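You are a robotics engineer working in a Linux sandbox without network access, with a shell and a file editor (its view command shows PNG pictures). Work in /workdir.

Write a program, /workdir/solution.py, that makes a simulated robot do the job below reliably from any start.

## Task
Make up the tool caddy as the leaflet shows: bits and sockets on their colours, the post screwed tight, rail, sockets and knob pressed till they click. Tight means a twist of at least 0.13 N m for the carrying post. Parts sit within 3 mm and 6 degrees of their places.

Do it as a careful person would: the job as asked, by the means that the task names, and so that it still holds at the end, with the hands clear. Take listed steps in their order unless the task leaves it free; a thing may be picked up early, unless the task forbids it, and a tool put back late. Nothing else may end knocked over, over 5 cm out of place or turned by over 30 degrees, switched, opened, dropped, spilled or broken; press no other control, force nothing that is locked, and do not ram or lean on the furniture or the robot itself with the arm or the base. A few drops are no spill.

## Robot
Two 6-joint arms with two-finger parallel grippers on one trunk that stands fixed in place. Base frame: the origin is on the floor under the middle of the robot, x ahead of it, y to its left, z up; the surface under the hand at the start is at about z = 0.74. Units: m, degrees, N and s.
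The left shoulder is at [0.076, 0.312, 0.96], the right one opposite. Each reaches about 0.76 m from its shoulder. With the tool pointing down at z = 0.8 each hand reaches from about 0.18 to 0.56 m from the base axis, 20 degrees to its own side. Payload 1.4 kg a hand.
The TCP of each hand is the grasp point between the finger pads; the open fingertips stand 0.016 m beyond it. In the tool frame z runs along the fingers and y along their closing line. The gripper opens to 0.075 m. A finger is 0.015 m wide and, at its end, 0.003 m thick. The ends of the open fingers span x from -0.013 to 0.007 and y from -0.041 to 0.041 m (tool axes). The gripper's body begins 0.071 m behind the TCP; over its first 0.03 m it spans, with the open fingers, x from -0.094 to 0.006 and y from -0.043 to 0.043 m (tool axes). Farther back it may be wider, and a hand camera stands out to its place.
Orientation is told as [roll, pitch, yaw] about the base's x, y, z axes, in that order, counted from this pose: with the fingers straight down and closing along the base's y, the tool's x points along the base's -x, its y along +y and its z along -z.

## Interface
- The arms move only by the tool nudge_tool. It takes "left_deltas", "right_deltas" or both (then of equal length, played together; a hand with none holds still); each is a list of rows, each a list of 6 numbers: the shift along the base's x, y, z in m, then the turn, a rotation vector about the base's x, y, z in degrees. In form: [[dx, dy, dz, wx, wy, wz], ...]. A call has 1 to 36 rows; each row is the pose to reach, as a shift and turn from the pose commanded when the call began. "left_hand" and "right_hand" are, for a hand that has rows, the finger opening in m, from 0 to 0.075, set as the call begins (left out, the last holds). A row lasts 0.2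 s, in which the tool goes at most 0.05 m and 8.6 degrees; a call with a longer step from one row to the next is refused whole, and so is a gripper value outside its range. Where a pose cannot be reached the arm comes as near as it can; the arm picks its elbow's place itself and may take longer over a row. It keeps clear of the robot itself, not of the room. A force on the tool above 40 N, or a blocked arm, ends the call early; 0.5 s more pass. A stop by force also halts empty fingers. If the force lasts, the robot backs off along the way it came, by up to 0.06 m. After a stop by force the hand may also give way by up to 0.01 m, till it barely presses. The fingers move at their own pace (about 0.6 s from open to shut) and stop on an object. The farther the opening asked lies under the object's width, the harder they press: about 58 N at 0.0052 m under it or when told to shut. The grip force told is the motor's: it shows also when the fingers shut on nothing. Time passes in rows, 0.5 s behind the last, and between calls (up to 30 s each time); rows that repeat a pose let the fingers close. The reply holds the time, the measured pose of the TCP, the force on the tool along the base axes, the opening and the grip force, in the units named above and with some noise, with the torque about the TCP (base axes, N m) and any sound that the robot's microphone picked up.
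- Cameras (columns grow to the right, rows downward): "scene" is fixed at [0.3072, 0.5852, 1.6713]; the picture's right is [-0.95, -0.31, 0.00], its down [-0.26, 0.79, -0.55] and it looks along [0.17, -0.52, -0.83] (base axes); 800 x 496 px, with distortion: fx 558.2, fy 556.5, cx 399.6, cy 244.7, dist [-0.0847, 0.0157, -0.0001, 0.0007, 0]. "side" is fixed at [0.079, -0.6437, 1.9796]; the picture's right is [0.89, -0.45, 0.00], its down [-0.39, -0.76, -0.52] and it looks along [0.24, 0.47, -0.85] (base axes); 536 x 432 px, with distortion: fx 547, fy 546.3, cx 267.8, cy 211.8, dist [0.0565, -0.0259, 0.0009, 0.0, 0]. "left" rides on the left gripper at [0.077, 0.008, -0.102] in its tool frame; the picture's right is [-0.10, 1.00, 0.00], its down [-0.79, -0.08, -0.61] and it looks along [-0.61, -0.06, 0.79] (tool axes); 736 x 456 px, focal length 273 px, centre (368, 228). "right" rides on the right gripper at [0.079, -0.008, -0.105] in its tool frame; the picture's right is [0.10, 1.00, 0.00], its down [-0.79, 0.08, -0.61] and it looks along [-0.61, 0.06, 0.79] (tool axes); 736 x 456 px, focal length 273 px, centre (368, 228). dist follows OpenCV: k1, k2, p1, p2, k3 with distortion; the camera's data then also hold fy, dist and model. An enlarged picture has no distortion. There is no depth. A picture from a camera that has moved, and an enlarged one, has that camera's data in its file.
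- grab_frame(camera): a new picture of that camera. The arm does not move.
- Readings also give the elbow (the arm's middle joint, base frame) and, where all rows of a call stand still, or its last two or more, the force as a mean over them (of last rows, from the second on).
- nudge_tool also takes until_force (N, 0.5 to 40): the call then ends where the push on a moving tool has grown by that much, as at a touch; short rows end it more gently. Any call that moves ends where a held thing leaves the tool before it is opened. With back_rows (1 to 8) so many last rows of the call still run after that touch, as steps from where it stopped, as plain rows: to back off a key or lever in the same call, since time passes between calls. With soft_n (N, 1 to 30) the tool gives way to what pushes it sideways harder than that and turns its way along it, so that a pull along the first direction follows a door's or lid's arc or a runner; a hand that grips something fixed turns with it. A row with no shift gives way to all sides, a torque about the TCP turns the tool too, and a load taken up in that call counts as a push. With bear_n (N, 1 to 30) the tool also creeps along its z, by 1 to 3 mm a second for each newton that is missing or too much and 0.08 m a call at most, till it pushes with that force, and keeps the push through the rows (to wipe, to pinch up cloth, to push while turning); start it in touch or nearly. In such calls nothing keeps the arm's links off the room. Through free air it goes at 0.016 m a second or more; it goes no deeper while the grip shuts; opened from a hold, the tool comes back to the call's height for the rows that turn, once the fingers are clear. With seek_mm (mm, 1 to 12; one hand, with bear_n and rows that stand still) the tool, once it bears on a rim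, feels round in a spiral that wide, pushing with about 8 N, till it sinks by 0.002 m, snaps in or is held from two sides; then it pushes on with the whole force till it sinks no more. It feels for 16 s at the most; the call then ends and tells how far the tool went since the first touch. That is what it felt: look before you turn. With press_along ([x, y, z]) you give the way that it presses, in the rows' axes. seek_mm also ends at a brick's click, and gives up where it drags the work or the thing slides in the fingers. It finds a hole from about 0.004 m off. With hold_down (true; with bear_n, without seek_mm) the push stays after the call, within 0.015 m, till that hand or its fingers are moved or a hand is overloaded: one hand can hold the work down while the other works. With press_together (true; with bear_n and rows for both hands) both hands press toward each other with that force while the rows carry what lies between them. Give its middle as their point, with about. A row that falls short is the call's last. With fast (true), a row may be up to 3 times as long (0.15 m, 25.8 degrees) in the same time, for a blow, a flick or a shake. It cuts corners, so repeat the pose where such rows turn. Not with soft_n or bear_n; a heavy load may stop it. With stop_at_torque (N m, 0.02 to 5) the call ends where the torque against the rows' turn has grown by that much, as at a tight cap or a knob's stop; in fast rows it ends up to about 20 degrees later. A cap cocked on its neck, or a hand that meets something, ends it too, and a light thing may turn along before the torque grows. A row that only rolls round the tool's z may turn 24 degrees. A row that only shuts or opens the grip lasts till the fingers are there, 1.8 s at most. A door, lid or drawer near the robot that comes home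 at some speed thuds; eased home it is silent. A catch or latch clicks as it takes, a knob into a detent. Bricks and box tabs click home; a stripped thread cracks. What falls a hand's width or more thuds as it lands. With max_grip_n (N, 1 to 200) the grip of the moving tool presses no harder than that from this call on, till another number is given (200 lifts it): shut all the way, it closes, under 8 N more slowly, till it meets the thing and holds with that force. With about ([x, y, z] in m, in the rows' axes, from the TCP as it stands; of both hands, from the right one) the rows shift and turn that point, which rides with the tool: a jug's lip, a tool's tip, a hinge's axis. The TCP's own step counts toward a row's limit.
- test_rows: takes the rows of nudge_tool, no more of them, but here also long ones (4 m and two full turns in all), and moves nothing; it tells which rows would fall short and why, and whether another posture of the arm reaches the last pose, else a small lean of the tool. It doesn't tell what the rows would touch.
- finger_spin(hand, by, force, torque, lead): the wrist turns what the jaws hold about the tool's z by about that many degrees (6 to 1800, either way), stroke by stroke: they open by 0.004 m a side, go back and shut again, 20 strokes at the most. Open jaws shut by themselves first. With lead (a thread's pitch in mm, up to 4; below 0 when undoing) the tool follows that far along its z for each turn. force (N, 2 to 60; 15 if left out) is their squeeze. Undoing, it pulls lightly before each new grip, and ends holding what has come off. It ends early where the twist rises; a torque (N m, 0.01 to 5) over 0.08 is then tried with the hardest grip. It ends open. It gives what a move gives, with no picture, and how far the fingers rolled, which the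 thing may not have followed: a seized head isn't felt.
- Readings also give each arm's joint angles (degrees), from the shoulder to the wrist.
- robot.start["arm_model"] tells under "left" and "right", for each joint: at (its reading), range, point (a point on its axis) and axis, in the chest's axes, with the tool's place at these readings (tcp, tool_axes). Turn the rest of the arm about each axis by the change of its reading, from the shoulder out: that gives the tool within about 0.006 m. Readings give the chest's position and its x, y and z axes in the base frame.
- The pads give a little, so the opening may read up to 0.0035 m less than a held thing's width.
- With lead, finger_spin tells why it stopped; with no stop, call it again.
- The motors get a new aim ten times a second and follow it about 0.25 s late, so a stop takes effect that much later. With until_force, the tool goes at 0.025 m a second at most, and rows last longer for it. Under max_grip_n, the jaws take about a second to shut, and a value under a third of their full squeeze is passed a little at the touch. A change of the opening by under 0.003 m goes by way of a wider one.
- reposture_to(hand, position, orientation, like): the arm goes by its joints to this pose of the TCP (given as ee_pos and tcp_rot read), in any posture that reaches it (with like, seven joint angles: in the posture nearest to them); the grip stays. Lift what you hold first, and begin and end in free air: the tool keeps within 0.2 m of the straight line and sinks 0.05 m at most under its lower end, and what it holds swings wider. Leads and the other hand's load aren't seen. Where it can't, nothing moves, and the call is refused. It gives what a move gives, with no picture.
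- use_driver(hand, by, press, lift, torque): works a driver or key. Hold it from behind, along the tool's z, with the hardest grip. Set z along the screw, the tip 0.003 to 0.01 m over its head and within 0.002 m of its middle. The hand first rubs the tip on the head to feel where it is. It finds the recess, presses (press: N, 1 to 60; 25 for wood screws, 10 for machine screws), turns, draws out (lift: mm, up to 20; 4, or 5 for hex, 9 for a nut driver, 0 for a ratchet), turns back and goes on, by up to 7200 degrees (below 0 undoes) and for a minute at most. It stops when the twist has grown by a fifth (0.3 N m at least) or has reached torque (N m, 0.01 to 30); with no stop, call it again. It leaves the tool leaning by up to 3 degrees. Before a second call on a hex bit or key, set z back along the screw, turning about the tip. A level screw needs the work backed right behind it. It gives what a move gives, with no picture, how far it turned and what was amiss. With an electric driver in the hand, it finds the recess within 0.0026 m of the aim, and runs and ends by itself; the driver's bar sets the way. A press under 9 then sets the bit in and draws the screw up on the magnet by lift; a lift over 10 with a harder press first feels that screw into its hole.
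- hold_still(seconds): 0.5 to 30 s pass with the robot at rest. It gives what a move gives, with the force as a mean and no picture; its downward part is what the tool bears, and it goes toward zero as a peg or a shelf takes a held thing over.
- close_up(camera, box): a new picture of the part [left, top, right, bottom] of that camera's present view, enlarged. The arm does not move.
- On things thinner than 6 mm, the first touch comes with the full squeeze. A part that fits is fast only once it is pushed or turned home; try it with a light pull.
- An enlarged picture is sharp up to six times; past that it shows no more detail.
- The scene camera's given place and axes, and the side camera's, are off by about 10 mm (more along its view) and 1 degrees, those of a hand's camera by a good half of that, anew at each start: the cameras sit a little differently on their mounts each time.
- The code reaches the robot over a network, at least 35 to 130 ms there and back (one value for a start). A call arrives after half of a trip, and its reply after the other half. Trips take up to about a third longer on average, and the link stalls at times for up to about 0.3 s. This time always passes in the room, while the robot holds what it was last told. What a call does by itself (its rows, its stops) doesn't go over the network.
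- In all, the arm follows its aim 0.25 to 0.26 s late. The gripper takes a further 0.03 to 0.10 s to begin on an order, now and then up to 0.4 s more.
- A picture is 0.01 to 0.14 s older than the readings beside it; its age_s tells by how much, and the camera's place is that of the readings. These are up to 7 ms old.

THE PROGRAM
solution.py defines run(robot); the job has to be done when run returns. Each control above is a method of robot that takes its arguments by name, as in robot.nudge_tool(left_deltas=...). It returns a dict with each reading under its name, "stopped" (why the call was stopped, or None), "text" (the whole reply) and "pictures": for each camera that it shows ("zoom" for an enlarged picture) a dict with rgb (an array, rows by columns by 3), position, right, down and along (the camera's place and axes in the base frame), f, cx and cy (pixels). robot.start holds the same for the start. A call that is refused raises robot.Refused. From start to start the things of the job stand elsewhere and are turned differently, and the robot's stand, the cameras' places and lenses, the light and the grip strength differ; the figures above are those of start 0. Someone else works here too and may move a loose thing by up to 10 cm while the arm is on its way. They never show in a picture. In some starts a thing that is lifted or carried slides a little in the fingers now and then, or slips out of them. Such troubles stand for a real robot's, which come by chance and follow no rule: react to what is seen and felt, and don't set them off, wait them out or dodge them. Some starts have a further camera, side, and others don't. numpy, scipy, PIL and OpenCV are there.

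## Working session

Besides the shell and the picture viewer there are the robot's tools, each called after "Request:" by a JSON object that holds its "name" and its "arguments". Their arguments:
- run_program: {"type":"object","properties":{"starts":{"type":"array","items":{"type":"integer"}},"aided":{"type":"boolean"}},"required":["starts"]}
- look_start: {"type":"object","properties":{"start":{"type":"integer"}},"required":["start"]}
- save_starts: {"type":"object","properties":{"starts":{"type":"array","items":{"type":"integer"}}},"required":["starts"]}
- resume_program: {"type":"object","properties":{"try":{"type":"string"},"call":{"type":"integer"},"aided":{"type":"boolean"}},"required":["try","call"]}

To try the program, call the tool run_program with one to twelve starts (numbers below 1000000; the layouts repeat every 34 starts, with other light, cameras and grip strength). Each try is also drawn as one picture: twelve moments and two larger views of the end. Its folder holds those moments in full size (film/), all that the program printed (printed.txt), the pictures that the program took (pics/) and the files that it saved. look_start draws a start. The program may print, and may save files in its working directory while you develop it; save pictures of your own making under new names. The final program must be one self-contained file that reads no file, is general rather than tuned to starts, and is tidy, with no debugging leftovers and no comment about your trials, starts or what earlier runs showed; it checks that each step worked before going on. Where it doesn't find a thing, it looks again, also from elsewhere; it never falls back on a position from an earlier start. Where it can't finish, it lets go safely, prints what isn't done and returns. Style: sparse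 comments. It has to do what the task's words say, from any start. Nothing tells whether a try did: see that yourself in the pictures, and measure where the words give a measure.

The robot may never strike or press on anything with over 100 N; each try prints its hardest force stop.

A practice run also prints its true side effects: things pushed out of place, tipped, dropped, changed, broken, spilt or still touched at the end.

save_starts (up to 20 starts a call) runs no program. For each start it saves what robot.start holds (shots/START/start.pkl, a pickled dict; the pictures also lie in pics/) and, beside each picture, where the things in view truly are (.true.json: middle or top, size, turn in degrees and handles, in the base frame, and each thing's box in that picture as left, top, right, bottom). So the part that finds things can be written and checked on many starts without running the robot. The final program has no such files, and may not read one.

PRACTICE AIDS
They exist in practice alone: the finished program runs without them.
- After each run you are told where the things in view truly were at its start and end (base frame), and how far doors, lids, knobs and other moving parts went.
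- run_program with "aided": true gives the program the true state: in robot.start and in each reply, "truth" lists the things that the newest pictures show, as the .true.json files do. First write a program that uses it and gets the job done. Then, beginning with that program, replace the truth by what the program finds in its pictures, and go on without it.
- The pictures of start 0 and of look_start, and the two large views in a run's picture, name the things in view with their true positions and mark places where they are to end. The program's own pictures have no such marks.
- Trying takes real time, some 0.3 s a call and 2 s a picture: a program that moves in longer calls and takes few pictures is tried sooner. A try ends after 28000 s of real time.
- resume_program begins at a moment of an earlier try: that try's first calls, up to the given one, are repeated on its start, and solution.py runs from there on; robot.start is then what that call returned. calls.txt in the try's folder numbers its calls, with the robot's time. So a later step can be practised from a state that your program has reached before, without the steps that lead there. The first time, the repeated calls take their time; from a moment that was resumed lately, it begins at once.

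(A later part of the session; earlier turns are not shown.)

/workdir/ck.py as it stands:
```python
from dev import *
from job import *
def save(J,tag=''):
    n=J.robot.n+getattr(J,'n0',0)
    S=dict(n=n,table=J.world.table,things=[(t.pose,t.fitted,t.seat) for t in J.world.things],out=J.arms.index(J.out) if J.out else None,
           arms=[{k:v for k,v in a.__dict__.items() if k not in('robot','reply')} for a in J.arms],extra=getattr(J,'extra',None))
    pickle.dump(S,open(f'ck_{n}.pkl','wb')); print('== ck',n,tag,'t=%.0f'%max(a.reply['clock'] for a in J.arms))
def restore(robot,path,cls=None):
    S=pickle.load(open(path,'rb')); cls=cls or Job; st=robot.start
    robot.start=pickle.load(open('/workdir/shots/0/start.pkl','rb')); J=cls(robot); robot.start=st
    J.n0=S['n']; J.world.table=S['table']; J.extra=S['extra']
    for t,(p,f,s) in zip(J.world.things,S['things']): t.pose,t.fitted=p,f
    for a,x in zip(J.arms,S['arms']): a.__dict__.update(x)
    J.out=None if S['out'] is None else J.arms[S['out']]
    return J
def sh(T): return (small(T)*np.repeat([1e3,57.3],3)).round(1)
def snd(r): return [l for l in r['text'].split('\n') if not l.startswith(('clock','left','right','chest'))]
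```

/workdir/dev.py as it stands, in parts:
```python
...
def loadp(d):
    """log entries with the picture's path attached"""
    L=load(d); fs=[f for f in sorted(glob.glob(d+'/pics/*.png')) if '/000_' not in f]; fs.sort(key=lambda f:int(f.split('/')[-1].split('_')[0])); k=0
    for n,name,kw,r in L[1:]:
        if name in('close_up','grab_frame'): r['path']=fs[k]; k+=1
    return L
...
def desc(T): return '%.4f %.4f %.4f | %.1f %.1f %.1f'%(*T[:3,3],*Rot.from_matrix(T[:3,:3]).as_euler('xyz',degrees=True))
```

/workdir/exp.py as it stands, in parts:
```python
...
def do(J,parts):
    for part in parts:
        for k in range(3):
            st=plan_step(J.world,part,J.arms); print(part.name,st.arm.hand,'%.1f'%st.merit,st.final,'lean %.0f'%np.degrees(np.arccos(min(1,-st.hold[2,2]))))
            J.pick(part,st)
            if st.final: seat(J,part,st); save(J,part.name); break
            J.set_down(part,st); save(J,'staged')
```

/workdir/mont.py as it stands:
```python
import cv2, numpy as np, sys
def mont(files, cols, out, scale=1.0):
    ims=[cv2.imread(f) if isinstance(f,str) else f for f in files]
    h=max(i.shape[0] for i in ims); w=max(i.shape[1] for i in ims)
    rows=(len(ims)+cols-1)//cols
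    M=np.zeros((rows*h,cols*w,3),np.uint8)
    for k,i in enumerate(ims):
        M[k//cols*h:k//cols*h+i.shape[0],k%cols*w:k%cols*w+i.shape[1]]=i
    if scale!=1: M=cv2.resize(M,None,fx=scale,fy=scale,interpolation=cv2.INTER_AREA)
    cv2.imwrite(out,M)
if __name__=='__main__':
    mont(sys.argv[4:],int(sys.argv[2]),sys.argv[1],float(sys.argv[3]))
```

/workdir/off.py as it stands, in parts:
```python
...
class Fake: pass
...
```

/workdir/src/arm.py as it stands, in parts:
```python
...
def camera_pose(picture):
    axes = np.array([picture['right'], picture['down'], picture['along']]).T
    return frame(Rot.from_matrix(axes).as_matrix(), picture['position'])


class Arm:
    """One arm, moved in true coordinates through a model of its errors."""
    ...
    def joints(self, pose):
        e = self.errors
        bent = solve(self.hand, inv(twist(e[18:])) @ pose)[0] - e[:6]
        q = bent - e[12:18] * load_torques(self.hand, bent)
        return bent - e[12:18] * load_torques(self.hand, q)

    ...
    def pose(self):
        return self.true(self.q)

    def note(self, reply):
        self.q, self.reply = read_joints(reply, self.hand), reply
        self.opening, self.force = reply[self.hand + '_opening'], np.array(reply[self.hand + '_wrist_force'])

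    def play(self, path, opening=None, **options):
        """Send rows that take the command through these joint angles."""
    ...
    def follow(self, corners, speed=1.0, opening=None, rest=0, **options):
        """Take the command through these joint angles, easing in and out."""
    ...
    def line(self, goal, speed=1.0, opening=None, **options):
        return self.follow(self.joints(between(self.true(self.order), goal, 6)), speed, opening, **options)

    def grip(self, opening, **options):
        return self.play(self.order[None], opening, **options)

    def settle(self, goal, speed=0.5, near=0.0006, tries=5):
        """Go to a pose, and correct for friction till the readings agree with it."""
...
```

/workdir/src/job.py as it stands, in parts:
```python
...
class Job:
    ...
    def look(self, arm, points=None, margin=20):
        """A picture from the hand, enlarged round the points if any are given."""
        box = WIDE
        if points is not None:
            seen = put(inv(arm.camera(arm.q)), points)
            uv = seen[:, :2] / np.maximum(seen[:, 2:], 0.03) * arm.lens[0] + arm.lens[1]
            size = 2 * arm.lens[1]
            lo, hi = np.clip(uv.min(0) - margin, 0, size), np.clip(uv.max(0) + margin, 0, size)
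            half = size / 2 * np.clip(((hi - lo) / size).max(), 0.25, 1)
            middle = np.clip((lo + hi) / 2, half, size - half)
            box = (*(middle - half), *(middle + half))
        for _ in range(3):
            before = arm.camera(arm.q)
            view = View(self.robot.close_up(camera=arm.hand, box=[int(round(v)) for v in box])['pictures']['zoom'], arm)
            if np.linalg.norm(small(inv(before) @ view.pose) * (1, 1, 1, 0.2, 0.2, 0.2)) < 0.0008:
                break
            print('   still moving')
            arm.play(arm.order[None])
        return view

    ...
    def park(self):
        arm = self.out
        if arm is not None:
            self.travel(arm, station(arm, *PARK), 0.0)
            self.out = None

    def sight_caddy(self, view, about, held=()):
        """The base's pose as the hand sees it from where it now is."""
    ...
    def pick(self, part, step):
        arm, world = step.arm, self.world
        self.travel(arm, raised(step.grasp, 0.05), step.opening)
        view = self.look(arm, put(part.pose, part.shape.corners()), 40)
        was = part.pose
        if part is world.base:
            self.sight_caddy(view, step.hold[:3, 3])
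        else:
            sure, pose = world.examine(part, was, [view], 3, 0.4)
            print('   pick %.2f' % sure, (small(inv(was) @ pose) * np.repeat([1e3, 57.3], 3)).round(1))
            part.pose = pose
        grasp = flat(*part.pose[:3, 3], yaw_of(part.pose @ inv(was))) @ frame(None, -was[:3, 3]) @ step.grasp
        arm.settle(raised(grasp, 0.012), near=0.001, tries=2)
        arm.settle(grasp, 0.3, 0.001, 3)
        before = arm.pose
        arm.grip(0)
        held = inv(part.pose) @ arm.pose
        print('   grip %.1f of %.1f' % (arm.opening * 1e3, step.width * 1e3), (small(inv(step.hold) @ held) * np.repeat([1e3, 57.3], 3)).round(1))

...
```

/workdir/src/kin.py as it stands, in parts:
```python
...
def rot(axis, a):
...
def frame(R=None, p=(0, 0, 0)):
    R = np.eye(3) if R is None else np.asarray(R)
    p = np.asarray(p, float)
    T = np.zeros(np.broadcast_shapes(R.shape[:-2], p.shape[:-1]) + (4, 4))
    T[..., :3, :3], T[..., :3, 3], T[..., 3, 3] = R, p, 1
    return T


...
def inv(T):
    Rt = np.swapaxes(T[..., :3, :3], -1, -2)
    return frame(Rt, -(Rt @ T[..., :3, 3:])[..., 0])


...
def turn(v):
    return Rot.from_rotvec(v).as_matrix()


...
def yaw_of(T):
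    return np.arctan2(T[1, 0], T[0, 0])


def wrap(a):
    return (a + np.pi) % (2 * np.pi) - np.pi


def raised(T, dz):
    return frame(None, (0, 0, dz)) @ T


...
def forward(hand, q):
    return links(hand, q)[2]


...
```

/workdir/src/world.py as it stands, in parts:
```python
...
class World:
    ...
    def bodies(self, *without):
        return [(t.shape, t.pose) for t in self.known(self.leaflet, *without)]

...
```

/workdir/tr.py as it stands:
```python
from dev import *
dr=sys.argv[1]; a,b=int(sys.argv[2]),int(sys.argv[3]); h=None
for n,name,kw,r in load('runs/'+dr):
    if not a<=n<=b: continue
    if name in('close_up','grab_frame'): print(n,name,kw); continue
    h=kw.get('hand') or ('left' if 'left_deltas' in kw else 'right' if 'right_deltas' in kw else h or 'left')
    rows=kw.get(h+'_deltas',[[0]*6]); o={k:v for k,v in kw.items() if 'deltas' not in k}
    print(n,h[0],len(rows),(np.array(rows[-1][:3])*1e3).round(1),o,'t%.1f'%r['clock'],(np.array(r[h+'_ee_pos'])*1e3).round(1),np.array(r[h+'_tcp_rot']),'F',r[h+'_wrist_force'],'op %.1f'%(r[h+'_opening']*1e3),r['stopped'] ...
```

View /workdir/runs/014_start0/film.png

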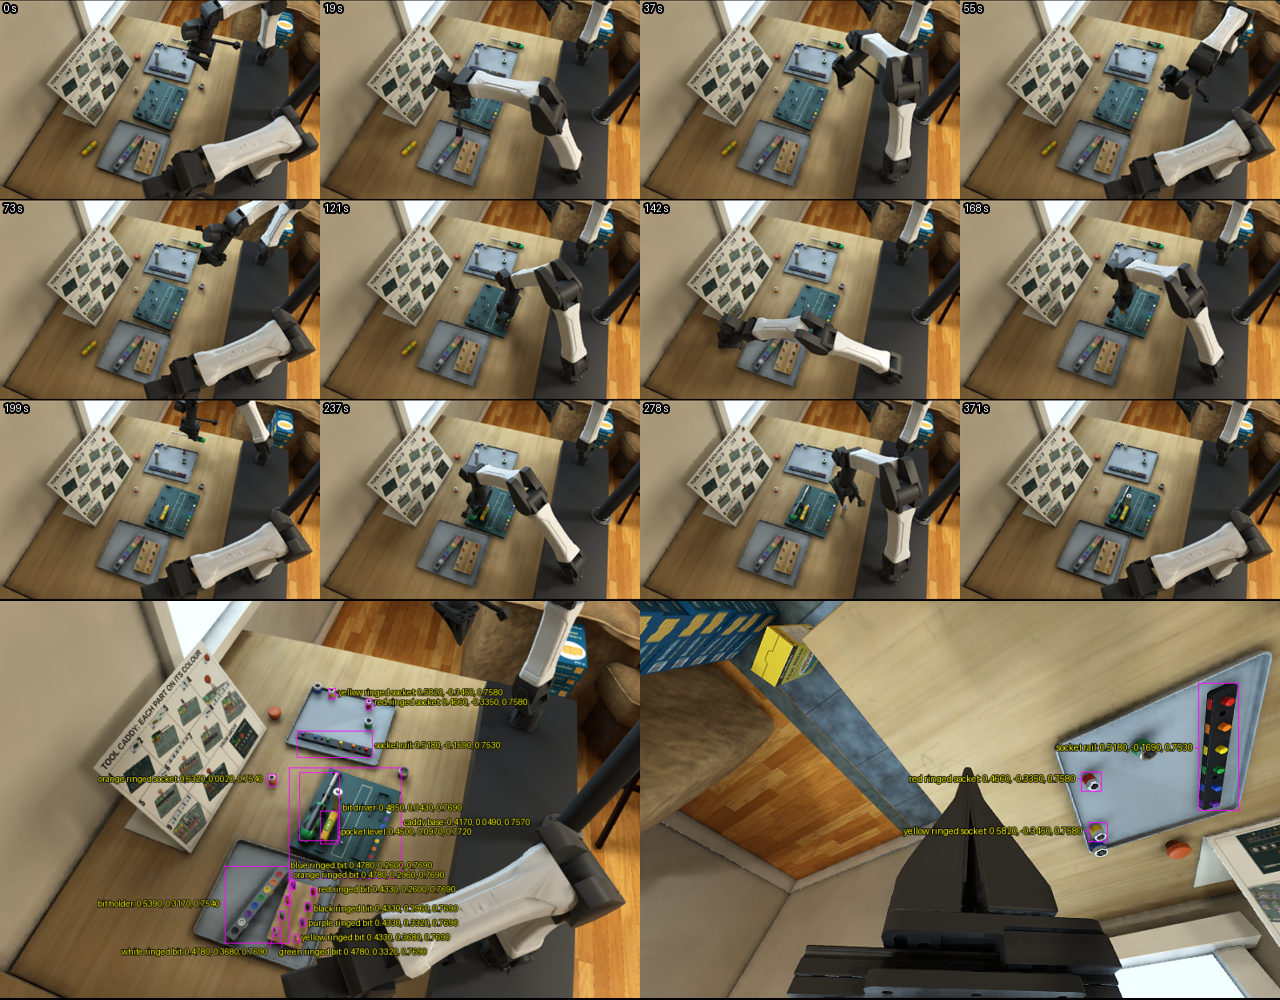

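```bash
cd /workdir && python3 - <<'E'
from off import *
from mont import mont
L=loadp('runs/014_start0')
P={n:r['path'] for n,name,kw,r in L if 'path' in r}
print([(n,p.split('/')[-1]) for n,p in P.items() if n>100])
ks=[110,123]+[n for n in P if 128<n<160][:2]+[max(n for n in P if n<=159),max(P)]
print(ks)
mont([P[k] for k in ks],2,'v/a.png',0.85)
E
```

```text
[(102, '117_zoom.png'), (104, '120_zoom.png'), (106, '122_zoom.png'), (108, '124_zoom.png'), (110, '126_zoom.png'), (123, '141_zoom.png'), (132, '151_zoom.png'), (141, '162_zoom.png'), (154, '176_zoom.png'), (156, '178_zoom.png'), (158, '180_zoom.png'), (163, '186_zoom.png'), (173, '197_zoom.png'), (182, '207_zoom.png'), (192, '218_zoom.png'), (205, '232_zoom.png'), (207, '234_zoom.png'), (209, '236_zoom.png'), (215, '243_zoom.png'), (226, '254_zoom.png'), (228, '257_zoom.png'), (230, '259_zoom.png'), (241, '271_zoom.png'), (243, '273_zoom.png'), (252, '282_zoom.png'), (266, '298_zoom.png'), (268, '300_zoom.png'), (270, '302_zoom.png')]
[110, 123, 132, 141, 158, 270]
```

View /workdir/v/a.png

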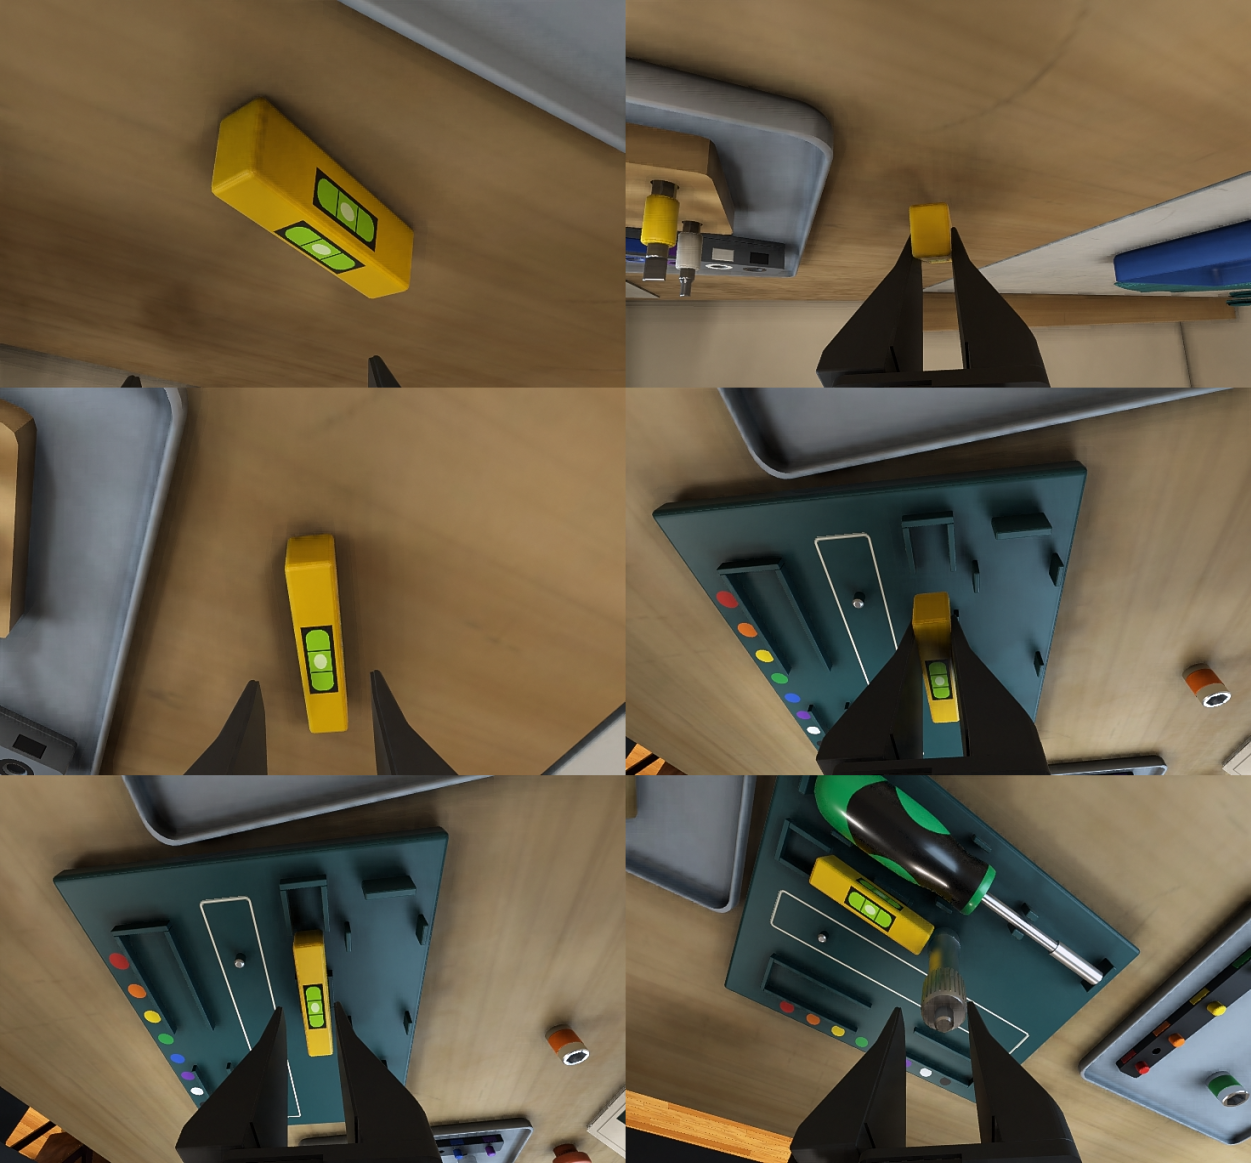

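```bash
cd /workdir && cat runs/014_start0/pics/141_zoom.json; python3 - <<'E'
from off import *
from ck import *
L=loadp('runs/014_start0'); r=Fake(); r.start=L[0][3]; A={h:Arm(r,h) for h in ARM_Y}
for h in A: print(h,desc(A[h].mount))
k=0
for n,name,kw,rep in L[1:]:
    if 'path' in rep:
        a=A[kw['camera']]; p=list(rep['pictures'].values())[0]
        C=camera_pose(p); k+=1
        if k%3==0: print(n,a.hand[0],sh(inv(forward(a.hand,a.q)@a.mount)@C),p.get('age_s'),[k for k in rep if k not in('pictures','path')][:6])
    elif 'left_opening' in rep:
        for a in A.values(): a.note(rep)
E
```

```text
{"position": [0.3072, 0.4154, 0.8049], "right": [-0.4195, 0.9071, 0.0351], "down": [0.2199, 0.064, 0.9734], "along": [0.8807, 0.416, -0.2263], "f": 386.2, "cx": 368.0, "cy": 322.7, "age_s": 0.025}left 0.0772 0.0074 -0.1010 | -37.9 -0.1 95.5
right 0.0792 -0.0078 -0.1050 | -37.8 -0.2 84.4
8 l [ 0.3 -0.2 -0.2 -0.   0.1  0.1] 0.043 ['stopped', 'text', '1.42 times; it has an f, cx and cy of its own', 'truth']
14 l [-0.4 -0.3 -0.1  0.1 -0.  -0.1] 0.028 ['stopped', 'text', '1.42 times; it has an f, cx and cy of its own', 'truth']
20 l [0.5 0.4 0.5 0.1 0.1 0.1] 0.026 ['stopped', 'text', '1.90 times; it has an f, cx and cy of its own', 'truth']
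27 l [-0.4 -0.3 -0.4 -0.   0.1  0.1] 0.048 ['stopped', 'text', '2.12 times; it has an f, cx and cy of its own', 'truth']
34 l [ 0.3 -0.3 -0.6  0.   0.   0. ] 0.042 ['stopped', 'text', '2.27 times; it has an f, cx and cy of its own', 'truth']
41 r [ 0.   0.3 -0.2  0.   0.1 -0.1] 0.029 ['stopped', 'text', '1.42 times; it has an f, cx and cy of its own', 'truth']
47 r [ 0.1  0.3 -0.1  0.   0.1 -0.1] 0.052 ['stopped', 'text', '1.42 times; it has an f, cx and cy of its own', 'truth']
53 r [-0.1  0.4  0.   0.   0.1 -0.1] 0.029 ['stopped', 'text', '2.40 times; it has an f, cx and cy of its own', 'truth']
59 r [-0.  -0.1 -0.2  0.1  0.3  0.1] 0.055 ['stopped', 'text', '2.13 times; it has an f, cx and cy of its own', 'truth']
66 r [ 0.1  0.1 -0.2  0.2  0.2  0.1] 0.027 ['stopped', 'text', '1.64 times; it has an f, cx and cy of its own', 'truth']
73 r [ 0.1 -0.1 -0.1  0.1  0.3  0.1] 0.034 ['stopped', 'text', '2.01 times; it has an f, cx and cy of its own', 'truth']
81 l [0.5 0.2 0.1 0.  0.1 0.2] 0.036 ['stopped', 'text', '1.29 times; it has an f, cx and cy of its own', 'truth']
102 l [ 0.4  0.1 -0.2 -0.   0.2  0.1] 0.038 ['stopped', 'text', '1.42 times; it has an f, cx and cy of its own', 'truth']
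108 l [-0.2 -0.5 -0.6  0.1 -0.  -0. ] 0.031 ['stopped', 'text', '2.56 times; it has an f, cx and cy of its own', 'truth']
132 l [ 0.1 -0.2  0.1  0.1 -0.  -0. ] 0.029 ['stopped', 'text', '2.32 times; it has an f, cx and cy of its own', 'truth']
156 l [ 0.6 -0.4  0.  -0.   0.1  0.2] 0.04 ['stopped', 'text', '1.42 times; it has an f, cx and cy of its own', 'truth']
173 r [ 0.1  0.1 -0.3 -0.1  0.1  0.1] 0.038 ['stopped', 'text', '1.42 times; it has an f, cx and cy of its own', 'truth']
205 l [ 0.5 -0.3  0.1 -0.1  0.1  0.2] 0.029 ['stopped', 'text', '1.42 times; it has an f, cx and cy of its own', 'truth']
215 r [-0.1  0.4 -0.3  0.   0.1  0. ] 0.038 ['stopped', 'text', '1.97 times; it has an f, cx and cy of its own', 'truth']
230 r [-0.3  0.3 -0.4  0.2  0.1 -0.1] 0.051 ['stopped', 'text', '1.42 times; it has an f, cx and cy of its own', 'truth']
252 l [ 0.4 -0.2  0.1  0.   0.1  0.1] 0.035 ['stopped', 'text', '1.42 times; it has an f, cx and cy of its own', 'truth']
270 l [ 0.3 -0.5 -0.1  0.1  0.2  0.2] 0.026 ['stopped', 'text', '1.42 times; it has an f, cx and cy of its own', 'truth']
```

```bash
cd /workdir && python3 - <<'E'
import re
s=open('src/job.py').read()
s=s.replace("""* (1, 1, 1, 0.2, 0.2, 0.2)) < 0.0008:""","""* (1, 1, 1, 0.2, 0.2, 0.2)) < 0.002:""")
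open('src/job.py','w').write(s)
E
cat > solution.py <<'E'
import sys; sys.path.insert(0,'/workdir')
from exp import *
def run(robot):
    J=restore(Rec(robot),'/workdir/runs/014_start0/ck_260.pkl'); W=J.world; arm=J.arms[0]
    arm.play(arm.order[None])
    seat=W.base.pose@W.post.seat
    def about(T,a): return frame(None,axis)@frame(rot(2,a))@frame(None,-axis)@T
    def height(tag):
        v=J.look(arm); B=J.sight_caddy(v,W.post.seat[:3,3])
        f=fit([v],W.post.shape,raised(B@W.post.seat,.004),[1.5,1.5,4,.5,.5,0],W.bodies(W.post,W.base)); print(tag,'post %.2f'%f.support,sh(inv(B@W.post.seat)@f.pose))
    axis=arm.pose[:3,3].copy(); T0=arm.pose; z0=T0[2,3]; print('q',np.degrees(arm.q).round(0),'z',z0-seat[2,3])
    height('start')
    def at(q6,z):
        T=about(T0,q6-q60); T[2,3]=z; return T
    q60=arm.q[5]; cur=q60
    for k in range(6):
        while cur>np.radians(-85):
            cur-=np.radians(30)
            z=arm.pose[2,3]
            q=arm.joints(np.array([at(cur+np.radians(d),z-.0015) for d in (20,10,0)]))
            r=arm.follow(q,1.0,rest=1)
            print('  %d %4.0f lag %.1f'%(k,np.degrees(cur),np.degrees(wrap(yaw_of(arm.pose)-yaw_of(at(cur,z))))),((arm.pose[:3,3]-axis)*1e3).round(1),r['left_wrist_torque'],r['left_wrist_force'],r['stopped'] or '',*snd(r))
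        arm.play(arm.q[None]); arm.grip(.034)
        height('stroke %d'%k)
        cur=np.radians(90); z=z0-.006
        arm.follow(arm.joints(np.array([at(a,z) for a in np.linspace(arm.q[5],cur,10)])),1.5)
        arm.settle(at(cur,z)); arm.grip(0)
    arm.grip(.04); arm.line(raised(arm.pose,.05))
E
```

```text
(no output)
```

Request:
{"name": "resume_program", "arguments": {"try": "014_start0", "call": 260, "aided": true}}

```text
start 0: the program ran to its end; ended at 431 s after 93 calls; force stops 0; side effects: none; picture: runs/015_start0/film.png
truly, at the start (base frame, m): caddy base middle [0.485, 0.031, 0.757], turned -95.0 degrees; bit holder middle [0.539, 0.317, 0.754], turned 74.0 degrees; red ringed bit middle [0.433, 0.26, 0.769], turned -90.0 degrees; orange ringed bit middle [0.478, 0.296, 0.769], turned -90.0 degrees; yellow ringed bit middle [0.433, 0.368, 0.769], turned -90.0 degrees; green ringed bit middle [0.478, 0.332, 0.769], turned -90.0 degrees; blue ringed bit middle [0.478, 0.26, 0.769], turned -90.0 degrees; purple ringed bit middle [0.433, 0.332, 0.769], turned -90.0 degrees; white ringed bit middle [0.478, 0.368, 0.769], turned -90.0 degrees; black ringed bit middle [0.433, 0.296, 0.769], turned -90.0 degrees; pocket level middle [0.711, 0.359, 0.751], turned 67.0 degrees; bit driver middle [0.47, -0.424, 0.753], turned -94.0 degrees; socket rail middle [0.518, -0.169, 0.753], turned 0.0 degrees; red ringed socket middle [0.466, -0.335, 0.758], turned 93.0 degrees; orange ringed socket middle [0.632, 0.002, 0.754], turned -130.0 degrees; yellow ringed socket middle [0.582, -0.345, 0.758], turned -117.0 degrees
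truly, at the end (base frame, m): caddy base middle [0.417, 0.05, 0.757], turned -95.0 degrees; bit holder middle [0.539, 0.317, 0.754], turned 74.0 degrees; red ringed bit middle [0.433, 0.26, 0.769], turned -90.0 degrees; orange ringed bit middle [0.478, 0.296, 0.769], turned -90.0 degrees; yellow ringed bit middle [0.433, 0.368, 0.769], turned -90.0 degrees; green ringed bit middle [0.478, 0.332, 0.769], turned -90.0 degrees; blue ringed bit middle [0.478, 0.26, 0.769], turned -90.0 degrees; purple ringed bit middle [0.433, 0.332, 0.769], turned -90.0 degrees; white ringed bit middle [0.478, 0.368, 0.769], turned -90.0 degrees; black ringed bit middle [0.433, 0.296, 0.769], turned -90.0 degrees; pocket level middle [0.451, 0.113, 0.771], turned -95.0 degrees; bit driver middle [0.485, 0.042, 0.769], turned 175.0 degrees; socket rail middle [0.518, -0.169, 0.753], turned 0.0 degrees; red ringed socket middle [0.466, -0.335, 0.758], turned 93.0 degrees; orange ringed socket middle [0.632, 0.002, 0.754], turned -130.0 degrees; yellow ringed socket middle [0.582, -0.345, 0.758], turned -117.0 degrees
0.6 [ 1.  -2.8 -4. ] [-0.05, 0.01, 0.03] [-1.2, 1.6, -0.2] 
  1  -30 lag 0.6 [ 0.2 -3.7 -3.9] [0.02, -0.07, 0.02] [0.4, -1.4, 1.1] 
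  1  -60 lag 0.8 [-0.5 -3.9 -3.9] [-0.01, 0.02, 0.03] [1.3, -0.6, 1.7] 
  1  -90 lag 0.2 [-1.4 -3.8 -4.1] [0.12, 0.38, 0.0] [1.8, -1.4, 1.4] 
   base 0.83 297 [-0.6 -0.5  0.9 -0.1 -0.2 -0. ]
stroke 1 post 0.82 [ 0.1 -0.2  3.3  0.1 -0.1  0. ]
  2   60 lag 1.3 [ 0.3 -1.3 -5.2] [0.43, 0.33, 0.0] [0.9, -1.4, 0.2] 
  2   30 lag 0.8 [ 0.7 -1.6 -5.3] [0.24, 0.1, -0.01] [-1.2, -0.1, 0.2] 
  2    0 lag 0.7 [ 0.6 -2.5 -5.4] [0.11, -0.13, 0.05] [-0.3, -0.1, 1.3] 
  2  -30 lag 0.7 [-0.4 -3.9 -5. ] [0.08, 0.09, 0.02] [5.4, -3.9, 1.2] 
  2  -60 lag 0.6 [-0.4 -3.3 -5.2] [0.02, 0.03, 0.0] [3.4, -2.1, 1.0] 
  2  -90 lag 0.5 [-1.  -3.3 -5.6] [0.02, 0.32, 0.03] [2.1, -1.1, 1.4] 
   base 0.82 292 [ 0.6 -0.   0.7 -0.  -0.2 -0.1]
stroke 2 post 0.84 [ 0.2 -0.2  2.6  0.1 -0.1  0. ]
  3   60 lag 1.0 [ 0.5 -1.5 -6.1] [0.03, 0.04, 0.07] [-2.8, 1.1, -0.2] 
  3   30 lag 0.8 [ 1.1 -2.  -6.1] [-0.01, -0.08, -0.01] [-1.9, 1.3, 0.4] 
  3    0 lag 0.8 [ 1.3 -1.6 -6.4] [0.05, -0.01, 0.08] [-6.0, 2.2, -0.3] 
  3  -30 lag 0.6 [ 0.1 -3.6 -5.9] [-0.06, 0.04, 0.04] [1.6, -1.5, 0.7] 
  3  -60 lag 0.8 [-0.7 -3.6 -6.2] [0.04, 0.1, 0.02] [0.9, -0.3, 1.9] 
  3  -90 lag 0.1 [-0.9 -2.6 -6.7] [0.05, 0.31, 0.03] [-1.9, 0.3, 1.1] 
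   base 0.84 294 [-1.4  0.6  0.9 -0.  -0.2  0.2]
stroke 3 post 0.83 [ 0.2 -0.2  2.1  0.  -0.2 -0. ]
  4   60 lag 1.2 [ 0.7 -1.1 -6. ] [0.5, 0.38, 0.01] [4.2, -3.7, 0.8] 
  4   30 lag 0.8 [ 1.1 -0.5 -6.7] [-0.02, 0.02, 0.01] [-4.0, 0.8, -0.8] 
  4    0 lag 0.9 [ 0.7 -2.2 -6.2] [0.14, -0.01, 0.03] [1.5, -2.0, 1.8] 
  4  -30 lag 0.7 [-0.5 -3.7 -6.1] [-0.01, 0.04, 0.04] [3.0, -1.4, 0.2] 
  4  -60 lag 0.6 [-0.2 -2.7 -7. ] [-0.12, -0.03, 0.07] [-2.7, 1.7, 1.2] 
  4  -90 lag -0.0 [-1.7 -3.2 -7.4] [0.16, 0.32, -0.03] [-0.6, 1.4, 1.0] 
   base 0.82 293 [ 0.9 -0.7  0.9 -0.1 -0.2 -0.1]
stroke 4 post 0.81 [ 0.1 -0.2  1.4  0.1 -0.1  0. ]
  5   60 lag 0.5 [ 0.8 -0.7 -5.5] [0.31, 0.11, 0.01] [1.3, -1.1, 0.9] 
  5   30 lag 0.7 [ 0.8 -1.8 -5.7] [-0.01, 0.0, 0.02] [-0.3, 0.0, 0.7] 
  5    0 lag 1.0 [ 0.8 -2.4 -5.9] [0.02, 0.01, 0.05] [0.4, -0.2, 0.8] 
  5  -30 lag 0.6 [-0.2 -3.7 -5.4] [-0.01, -0.01, 0.04] [5.7, -4.6, 1.4] 
  5  -60 lag 0.8 [-0.3 -3.  -5.8] [-0.15, -0.38, -0.01] [-1.2, -0.7, 0.2] 
  5  -90 lag 0.4 [-1.1 -3.  -6.1] [-0.25, -0.24, 0.0] [-0.8, -0.3, 0.2] 
   base 0.81 297 [-0.2  0.   0.5 -0.  -0.2  0. ]
stroke 5 post 0.79 [ 0.2 -0.3  0.8  0.  -0.2 -0. ]
```

```bash
cd /workdir && head -12 runs/015_start0/printed.txt; cat > solution.py <<'E'
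import sys; sys.path.insert(0,'/workdir')
from exp import *
def run(robot):
    J=restore(Rec(robot),'/workdir/runs/014_start0/ck_260.pkl'); W=J.world; arm=J.arms[0]
    arm.play(arm.order[None])
    seat=W.base.pose@W.post.seat
    def about(T,a): return frame(None,axis)@frame(rot(2,a))@frame(None,-axis)@T
    def height(tag):
        v=J.look(arm); B=J.sight_caddy(v,W.post.seat[:3,3])
        f=fit([v],W.post.shape,raised(B@W.post.seat,.001),[1.5,1.5,2,.5,.5,0],W.bodies(W.post,W.base)); print(tag,'post %.2f'%f.support,sh(inv(B@W.post.seat)@f.pose))
    axis=arm.pose[:3,3].copy(); T0=arm.pose; z0=T0[2,3]
    def at(q6,z):
        T=about(T0,q6-q60); T[2,3]=z; return T
    q60=arm.q[5]; cur=q60; over=0
    for k in range(9):
        while cur>np.radians(-85) and over<9:
            d=np.degrees(cur)+90 if k<6 else 5 if over else 15
            z=arm.pose[2,3]
            q=arm.joints(np.array([at(cur-np.radians(d*f),z-.001) for f in np.linspace(0,1,9)[1:]])); cur-=np.radians(d)
            r=arm.follow(q,1.0,rest=2,**({'stop_at_torque':.15} if k<6 else {}))
            over+=over>0 or r['left_wrist_torque'][2]>.12
            if k<6 or over: print('  %d %4.0f lag %.1f'%(k,np.degrees(cur),np.degrees(wrap(yaw_of(arm.pose)-yaw_of(at(cur,z))))),((arm.pose[:3,3]-axis)*1e3).round(1),r['left_wrist_torque'],r['left_wrist_force'],r['stopped'] or '',*snd(r))
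            if over in(2,4,6): height('in')
        arm.play(arm.q[None]); arm.grip(.034)
        if k>=5: height('stroke %d'%k)
        if over>=9: break
        cur=np.radians(90); z=z0-.006
        arm.follow(arm.joints(np.array([at(a,z) for a in np.linspace(arm.q[5],cur,10)])),1.5)
        arm.settle(at(cur,z)); arm.grip(0)
    arm.line(raised(arm.pose,.05))
    W.post.pose=W.base.pose@W.post.seat; W.post.fitted=True; save(J,'post')
E
```

```text
q [-36.  57.  53.  72.  -3. -59.] z 0.08365139507203978
   base 0.95 303 [ 1.7 -0.2  0.5 -0.1 -0.2 -0.5]
start post 0.83 [ 0.7  0.   3.7 -0.   0.2  0. ]
  0  -89 lag 0.5 [ 1.3 -0.7 -0. ] [0.03, 0.01, 0.01] [0.7, -1.4, 0.5] 
   base 0.84 291 [ 0.2  1.   0.7 -0.  -0.2 -0. ]
stroke 0 post 0.86 [ 0.2 -0.1  4.1  0.1 -0.1  0. ]
  1   60 lag 1.4 [ 1.  -1.1 -4. ] [0.48, 0.32, 0.01] [-3.2, 1.3, 1.1] 
  1   30 lag 0.5 [ 0.9 -2.  -3.9] [0.12, -0.17, 0.07] [-6.5, 2.1, -0.1] 
  1    0 lag 0.6 [ 1.  -2.8 -4. ] [-0.05, 0.01, 0.03] [-1.2, 1.6, -0.2] 
  1  -30 lag 0.6 [ 0.2 -3.7 -3.9] [0.02, -0.07, 0.02] [0.4, -1.4, 1.1] 
  1  -60 lag 0.8 [-0.5 -3.9 -3.9] [-0.01, 0.02, 0.03] [1.3, -0.6, 1.7] 
  1  -90 lag 0.2 [-1.4 -3.8 -4.1] [0.12, 0.38, 0.0] [1.8, -1.4, 1.4] 
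```

Request:
{"name": "resume_program", "arguments": {"try": "014_start0", "call": 260, "aided": true}}

```text
start 0: the program ran to its end; ended at 508 s after 134 calls; force stops 0; side effects: caddy post is still touched; picture: runs/016_start0/film.png
truly, at the start (base frame, m): caddy base middle [0.485, 0.031, 0.757], turned -95.0 degrees; bit holder middle [0.539, 0.317, 0.754], turned 74.0 degrees; red ringed bit middle [0.433, 0.26, 0.769], turned -90.0 degrees; orange ringed bit middle [0.478, 0.296, 0.769], turned -90.0 degrees; yellow ringed bit middle [0.433, 0.368, 0.769], turned -90.0 degrees; green ringed bit middle [0.478, 0.332, 0.769], turned -90.0 degrees; blue ringed bit middle [0.478, 0.26, 0.769], turned -90.0 degrees; purple ringed bit middle [0.433, 0.332, 0.769], turned -90.0 degrees; white ringed bit middle [0.478, 0.368, 0.769], turned -90.0 degrees; black ringed bit middle [0.433, 0.296, 0.769], turned -90.0 degrees; pocket level middle [0.711, 0.359, 0.751], turned 67.0 degrees; bit driver middle [0.47, -0.424, 0.753], turned -94.0 degrees; socket rail middle [0.518, -0.169, 0.753], turned 0.0 degrees; red ringed socket middle [0.466, -0.335, 0.758], turned 93.0 degrees; orange ringed socket middle [0.632, 0.002, 0.754], turned -130.0 degrees; yellow ringed socket middle [0.582, -0.345, 0.758], turned -117.0 degrees
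truly, at the end (base frame, m): caddy base middle [0.414, 0.056, 0.782], turned -95.0 degrees; bit holder middle [0.539, 0.317, 0.754], turned 74.0 degrees; red ringed bit middle [0.433, 0.26, 0.769], turned -90.0 degrees; orange ringed bit middle [0.478, 0.296, 0.769], turned -90.0 degrees; yellow ringed bit middle [0.433, 0.368, 0.769], turned -90.0 degrees; green ringed bit middle [0.478, 0.332, 0.769], turned -90.0 degrees; blue ringed bit middle [0.478, 0.26, 0.769], turned -90.0 degrees; purple ringed bit middle [0.433, 0.332, 0.769], turned -90.0 degrees; white ringed bit middle [0.478, 0.368, 0.769], turned -90.0 degrees; black ringed bit middle [0.433, 0.296, 0.769], turned -90.0 degrees; pocket level middle [0.447, 0.12, 0.797], turned -94.0 degrees; bit driver middle [0.482, 0.049, 0.793], turned 175.0 degrees; socket rail middle [0.518, -0.169, 0.753], turned 0.0 degrees; red ringed socket middle [0.466, -0.335, 0.758], turned 93.0 degrees; orange ringed socket middle [0.632, 0.002, 0.754], turned -130.0 degrees; yellow ringed socket middle [0.582, -0.345, 0.758], turned -117.0 degrees
  0  -90 lag 12.4 [ 0.2 -0.9 -0.1] [0.22, 0.32, 0.01] [0.5, 0.9, -0.2] stopped in row 4 (left hand): the torque grew by the amount asked; the commanded pose is now the measured one stopped in row 4 (left hand): the torque grew by the amount asked; the commanded pose is now the measured one
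  1  -90 lag 0.9 [-1.2 -4.1 -5.7] [0.01, 0.22, 0.07] [1.3, -1.4, 0.8] 
  2  -90 lag 0.6 [-0.6 -1.7 -6.7] [0.19, 0.25, 0.06] [-3.1, 2.5, -0.5] 
  3  -90 lag 0.9 [-1.4 -3.3 -6.6] [-0.03, 0.09, 0.05] [0.9, 0.4, 0.0] 
  4  -90 lag 1.2 [-1.7 -3.5 -6.2] [0.04, 0.39, 0.07] [5.1, -3.5, 1.3] 
  5  -90 lag 0.9 [-1.9 -3.6 -2.8] [-0.11, 0.09, 0.03] [0.0, 0.0, -0.3] 
   base 0.82 297 [ 2.3 -0.3  0.7 -0.1 -0.2 -0.5]
stroke 5 post 0.86 [ 0.3 -0.2  0.9  0.1 -0.1 -0. ]
   base 0.82 298 [-1.1  0.6  0.9 -0.  -0.2  0.1]
stroke 6 post 0.87 [ 0.1 -0.2  0.2  0.1 -0.1  0. ]
   base 0.81 298 [ 0.3 -0.4  0.6 -0.  -0.2  0. ]
stroke 7 post 0.84 [ 0.2 -0.2 -0.4  0.1 -0.2 -0. ]
  8  -60 lag 1.6 [-1.1 -3.  -6.8] [-0.01, 0.02, 0.14] [2.0, -1.0, 1.6] 
  8  -65 lag 1.8 [-1.  -2.4 -7. ] [0.1, 0.21, 0.15] [-1.5, -0.1, 1.7] 
   base 0.95 300 [-1.7 -0.6  0.4 -0.1 -0.2  0.1]
in post 0.81 [ 0.6  0.  -0.9  0.2  0.1  0. ]
  8  -70 lag 2.1 [-1.4 -2.8 -7.1] [0.13, 0.12, 0.14] [0.7, -0.3, 1.4] 
  8  -75 lag 2.1 [-1.8 -3.5 -6.6] [0.07, 0.1, 0.18] [3.1, -2.4, 1.0] 
   base 0.89 305 [ 1.4 -0.1  0.9  0.  -0.2 -0.2]
in post 0.83 [ 0.3  0.1 -0.6  0.2 -0.1  0. ]
  8  -80 lag 2.3 [-2.  -3.1 -7.2] [0.04, 0.08, 0.19] [-3.7, 0.2, 0.6] 
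  8  -85 lag 2.8 [-1.7 -2.9 -7.1] [0.03, 0.12, 0.27] [-1.0, -0.4, 1.3] 
   base 0.87 300 [-0.4  0.6  0.6  0.  -0.2 -0. ]
in post 0.83 [ 0.2  0.1 -0.5  0.1 -0.1  0. ]
  8  -90 lag 3.7 [-0.8 -1.4 -6.6] [0.07, 0.23, 0.48] [4.1, -4.2, 2.2] 
   base 0.80 303 [-0.5  0.1  0.8 -0.  -0.2  0.3]
stroke 8 post 0.86 [-0.1  0.  -0.4 -0.  -0.2 -0. ]
== ck 394 post t=508
```

```bash
cd /workdir
python3 tr.py 016_start0 120 134 | cut -c1-150
python3 - <<'E'
s=open('/workdir/src/job.py').read()
s=s.replace("yaw_of(part.pose @ inv(was)))","yaw_of(part.pose @ inv(was)) * bool(part.turns))")
open('/workdir/src/job.py','w').write(s)
E
```

```text
120 l 4 [-0.  -0.  -0.8] {} t493.4 [445.2  51.8 827.2] [  -3.1   -3.9 -117.7] F [-1.0, -0.4, 1.3] op 20.5 
121 close_up {'camera': 'left', 'box': [108, 0, 628, 322]}
122 l 4 [-0.  -0.  -0.1] {} t495.0 [446.1  53.3 827.5] [  -2.7   -4.1 -121.9] F [4.1, -4.2, 2.2] op 20.8 
123 l 1 [-0.7 -1.5  1.6] {} t495.7 [445.4  52.9 827. ] [  -2.9   -4.2 -121.6] F [-1.7, 2.0, 0.0] op 20.8 
124 l 1 [0. 0. 0.] {'left_hand': 0.034} t496.7 [446.   53.1 827.9] [  -2.8   -4.2 -121.4] F [-0.9, 0.6, -0.7] op 33.4 
125 close_up {'camera': 'left', 'box': [108, 0, 628, 322]}
126 l 19 [ 0.4 -0.2  4.7] {'fast': True} t501.3 [446.   52.5 829.5] [ 2.6  2.8 54.5] F [0.8, -1.0, -1.0] op 33.4 
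127 l 1 [0. 0. 0.] {} t502.1 [446.1  52.7 829.3] [ 2.7  2.8 54.5] F [1.7, -0.5, -0.2] op 33.4 
128 l 1 [0.4 0.4 2.2] {} t502.9 [446.3  52.1 831.5] [ 2.3  2.7 54.7] F [1.6, 0.0, -0.1] op 33.4 
129 l 1 [0.1 0.8 0.5] {} t503.7 [447.   53.  832.8] [ 2.   2.9 54.6] F [0.2, -1.4, 0.3] op 33.4 
130 l 1 [-0.4  0.1 -0.5] {} t504.5 [444.2  53.4 832.9] [ 2.3  2.8 54.1] F [-4.7, 2.1, 0.3] op 33.4 
131 l 1 [ 1.8 -0.2 -0.6] {} t505.3 [447.1  53.1 834.3] [ 1.7  2.8 54.2] F [-1.1, 0.6, 0.4] op 33.4 
132 l 1 [-0.5  0.  -1.7] {} t506.1 [447.5  53.2 834. ] [ 1.7  2.8 54.4] F [0.8, -0.1, -0.8] op 33.4 
133 l 1 [0. 0. 0.] {'left_hand': 0.0} t507.0 [446.5  53.2 832.9] [ 1.8  2.8 54.3] F [-3.3, 1.6, -0.5] op 20.8 
134 l 3 [-1.3 -1.  50.9] {} t508.2 [442.8  56.2 859.4] [ 4.1  2.2 54.5] F [4.1, -1.2, -8.2] op 20.8 
```

```bash
cd /workdir && cat > solution.py <<'E'
import sys; sys.path.insert(0,'/workdir')
from exp import *
def run(robot):
    J=restore(Rec(robot),'/workdir/runs/016_start0/ck_394.pkl'); W=J.world; arm=J.arms[0]; J.n0=385
    arm.play(arm.order[None]); arm.order=arm.q
    arm.line(raised(arm.pose,.06)); W.level.pose=W.base.pose@W.level.seat@frame(None,(.005,0,.005))
    do(J,[W.knob,W.rail,*W.sockets[:3],W.holder,*W.bits[:3]])
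    J.park()
E
grep -n "" runs/016_start0/calls.txt | sed -n '258,264p;383,388p' | cut -c1-160
```

```text
258:258 294.5 s nudge_tool
259:259 296.1 s nudge_tool
260:260 297.0 s nudge_tool
261:261 298.2 s nudge_tool
262:262 300.0 s nudge_tool
263:263 300.7 s nudge_tool
264:264 301.7 s nudge_tool
383:383 495.7 s nudge_tool
384:384 496.7 s nudge_tool
385:385 496.8 s close_up
386:386 501.3 s nudge_tool
387:387 502.1 s nudge_tool
388:388 502.9 s nudge_tool
```

Request:
{"name": "resume_program", "arguments": {"try": "016_start0", "call": 385, "aided": true}}

```text
start 0: the program ran to its end; ended at 845 s after 269 calls; force stops 0; side effects: none; picture: runs/017_start0/film.png
truly, at the start (base frame, m): caddy base middle [0.485, 0.031, 0.757], turned -95.0 degrees; bit holder middle [0.539, 0.317, 0.754], turned 74.0 degrees; red ringed bit middle [0.433, 0.26, 0.769], turned -90.0 degrees; orange ringed bit middle [0.478, 0.296, 0.769], turned -90.0 degrees; yellow ringed bit middle [0.433, 0.368, 0.769], turned -90.0 degrees; green ringed bit middle [0.478, 0.332, 0.769], turned -90.0 degrees; blue ringed bit middle [0.478, 0.26, 0.769], turned -90.0 degrees; purple ringed bit middle [0.433, 0.332, 0.769], turned -90.0 degrees; white ringed bit middle [0.478, 0.368, 0.769], turned -90.0 degrees; black ringed bit middle [0.433, 0.296, 0.769], turned -90.0 degrees; pocket level middle [0.711, 0.359, 0.751], turned 67.0 degrees; bit driver middle [0.47, -0.424, 0.753], turned -94.0 degrees; socket rail middle [0.518, -0.169, 0.753], turned 0.0 degrees; red ringed socket middle [0.466, -0.335, 0.758], turned 93.0 degrees; orange ringed socket middle [0.632, 0.002, 0.754], turned -130.0 degrees; yellow ringed socket middle [0.582, -0.345, 0.758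], turned -117.0 degrees
truly, at the end (base frame, m): caddy base middle [0.417, 0.05, 0.757], turned -94.0 degrees; bit holder middle [0.356, 0.055, 0.766], turned -94.0 degrees; red ringed bit middle [0.362, 0.132, 0.785], turned -79.0 degrees; orange ringed bit middle [0.36, 0.11, 0.785], turned 85.0 degrees; yellow ringed bit middle [0.358, 0.088, 0.785], turned 102.0 degrees; green ringed bit middle [0.475, 0.331, 0.769], turned -90.0 degrees; blue ringed bit middle [0.476, 0.259, 0.769], turned -90.0 degrees; purple ringed bit middle [0.43, 0.33, 0.769], turned -90.0 degrees; white ringed bit middle [0.475, 0.367, 0.769], turned -90.0 degrees; black ringed bit middle [0.431, 0.294, 0.769], turned -90.0 degrees; pocket level middle [0.45, 0.114, 0.771], turned -94.0 degrees; bit driver middle [0.485, 0.043, 0.769], turned 176.0 degrees; socket rail middle [0.281, 0.172, 0.749], turned 61.0 degrees; red ringed socket middle [0.39, 0.123, 0.764], turned 147.0 degrees; orange ringed socket middle [0.404, 0.099, 0.77], turned -145.0 degrees; yellow ringed socket middle [0.393, 0.052, 0.77], turned 169.0 degrees
w socket t=698
holder left -0.5 True lean 8
   pick 0.88 [-1.2 -2.7 -0.1  0.  -0.   0.1]
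   grip 23.8 of 24.0 [-0.1  1.5  1.  -0.3 -0.2 -0.1]
   held 0.93 267 [ 0.7 -1.1  1.8 -0.1 -0.3  0.1]
   base 0.76 134 [ 2.8  0.4  0.5 -0.  -0.2 -0.3]
   above [-0.3  1.2  7.7] [0.1 0.1 0.1] F [ 0.5 -0.9 -0.9]  stops so far: 3
   down [-0.5  1.2  0.4] [-0.  -0.1  0.1] F [ 0.9 -0.8  1.1]  stops so far: 3
   press4 [-1.3 -0.5 -0.1] [ 0.2  0.4 -0. ] F [-0.3  2.2  8.4]  stops so far: 3
   base 0.81 182 [ 0.2 -0.2  0.9 -0.  -0.3 -0. ]
   seated 0.95 [ 0.3 -0.1  0.6 -0.  -0.  -0. ]
== ck 566 holder t=737
red bit left -0.8 True lean 0
   pick 0.66 [-0.5 -1.1  0.4  0.  -0.  -0. ]
   grip 8.0 of 9.3 [-0.5  1.9  1.9 -0.3  0.2 90.1]
   held 0.92 75 [ 3.  -1.4  1.3 -0.4  0.2 -0. ]
   base 0.91 181 [ 0.7  0.   0.2 -0.2  0.1  0. ]
   carrier 0.94 214 [ 0.5 -0.4  0.3  0.  -0.  -0.1]
   above [ 0.1 -0.6 20.2] [ 0.  -0.2 -0.1] F [ 3.3 -2.  -0.4]  stops so far: 3
   down [ 1.6 -0.5  1.2] [-0.1 -0.8 -0. ] F [1.3 0.4 0.1]  stops so far: 3
   press4 [ 1.5 -0.4 -0.5] [ 0.1 -0.2 -0. ] F [ 2.2 -0.8  7.7]  stops so far: 3
   base 0.86 179 [ 0.6 -0.4  0.  -0.2  0.1 -0. ]
   seated 0.86 [-0.6 -0.7  2.9 -0.1  0.2  0. ]
== ck 595 red bit t=769
orange bit left -1.2 True lean 15
   pick 0.59 [ 0.4 -1.6  0.2 -0.   0.  -0. ]
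   grip 8.2 of 9.3 [ 0.6  1.8  2.6 -0.2  0.2 -0.1]
   held 0.56 51 [ 1.5 -0.2  0.7 -0.2  1.2 -0. ]
   base 0.79 153 [-2.7 -0.1  0.8 -0.  -0.1  0.1]
   carrier 0.92 108 [-0.5 -0.2  0.5 -0.  -0.   0. ]
   above [ 0.1 -0.8 20.3] [-0.2 -0.1 -0.1] F [ 1.2  0.1 -1.2]  stops so far: 3
   down [ 0.2 -1.7  2.3] [-0.5 -0.5 -0.1] F [ 0.1 -1.1  0.2]  stops so far: 3
   press4 [ 0.4 -2.7 -0.5] [-0.2 -0.1 -0.2] F [ 1.2 -1.4  5.3]  stops so far: 3
   base 0.86 141 [ 0.5 -0.1  0.8  0.  -0.2 -0. ]
   seated 0.78 [-0.4  0.8  2.4 -0.1  0.1  0. ]
== ck 624 orange bit t=804
yellow bit left -1.2 True lean 15
   pick 0.54 [-0.5  1.1  0.1 -0.   0.   0. ]
   grip 8.3 of 9.3 [-0.1  1.2  1.5 -5.3  0.2 19.6]
   held 0.74 59 [ 0.8 -1.6 -0.  -0.  -1.7  0. ]
   base 0.79 135 [-0.5  0.3  1.   0.  -0.2 -0.1]
   carrier 0.91 137 [-0.6  0.8  0.8 -0.  -0.   0.1]
   above [-0.   0.4 19.3] [-0.   0.1 -0.1] F [ 1.6 -2.6 -2.2]  stops so far: 3
   down [-0.5  0.4  1.8] [-0.2 -0.1 -0.2] F [-0.8 -0.1  1.3]  stops so far: 3
   press4 [-0.9 -1.4 -1.3] [-0.3 -0.1 -0.3] F [-1.   0.6  5.4]  stops so far: 3
   base 0.80 139 [ 0.6 -0.3  1.   0.  -0.2 -0. ]
   seated 0.75 [ 0.2  0.2  1.  -0.1  0.2 -0. ]
== ck 652 yellow bit t=840
```

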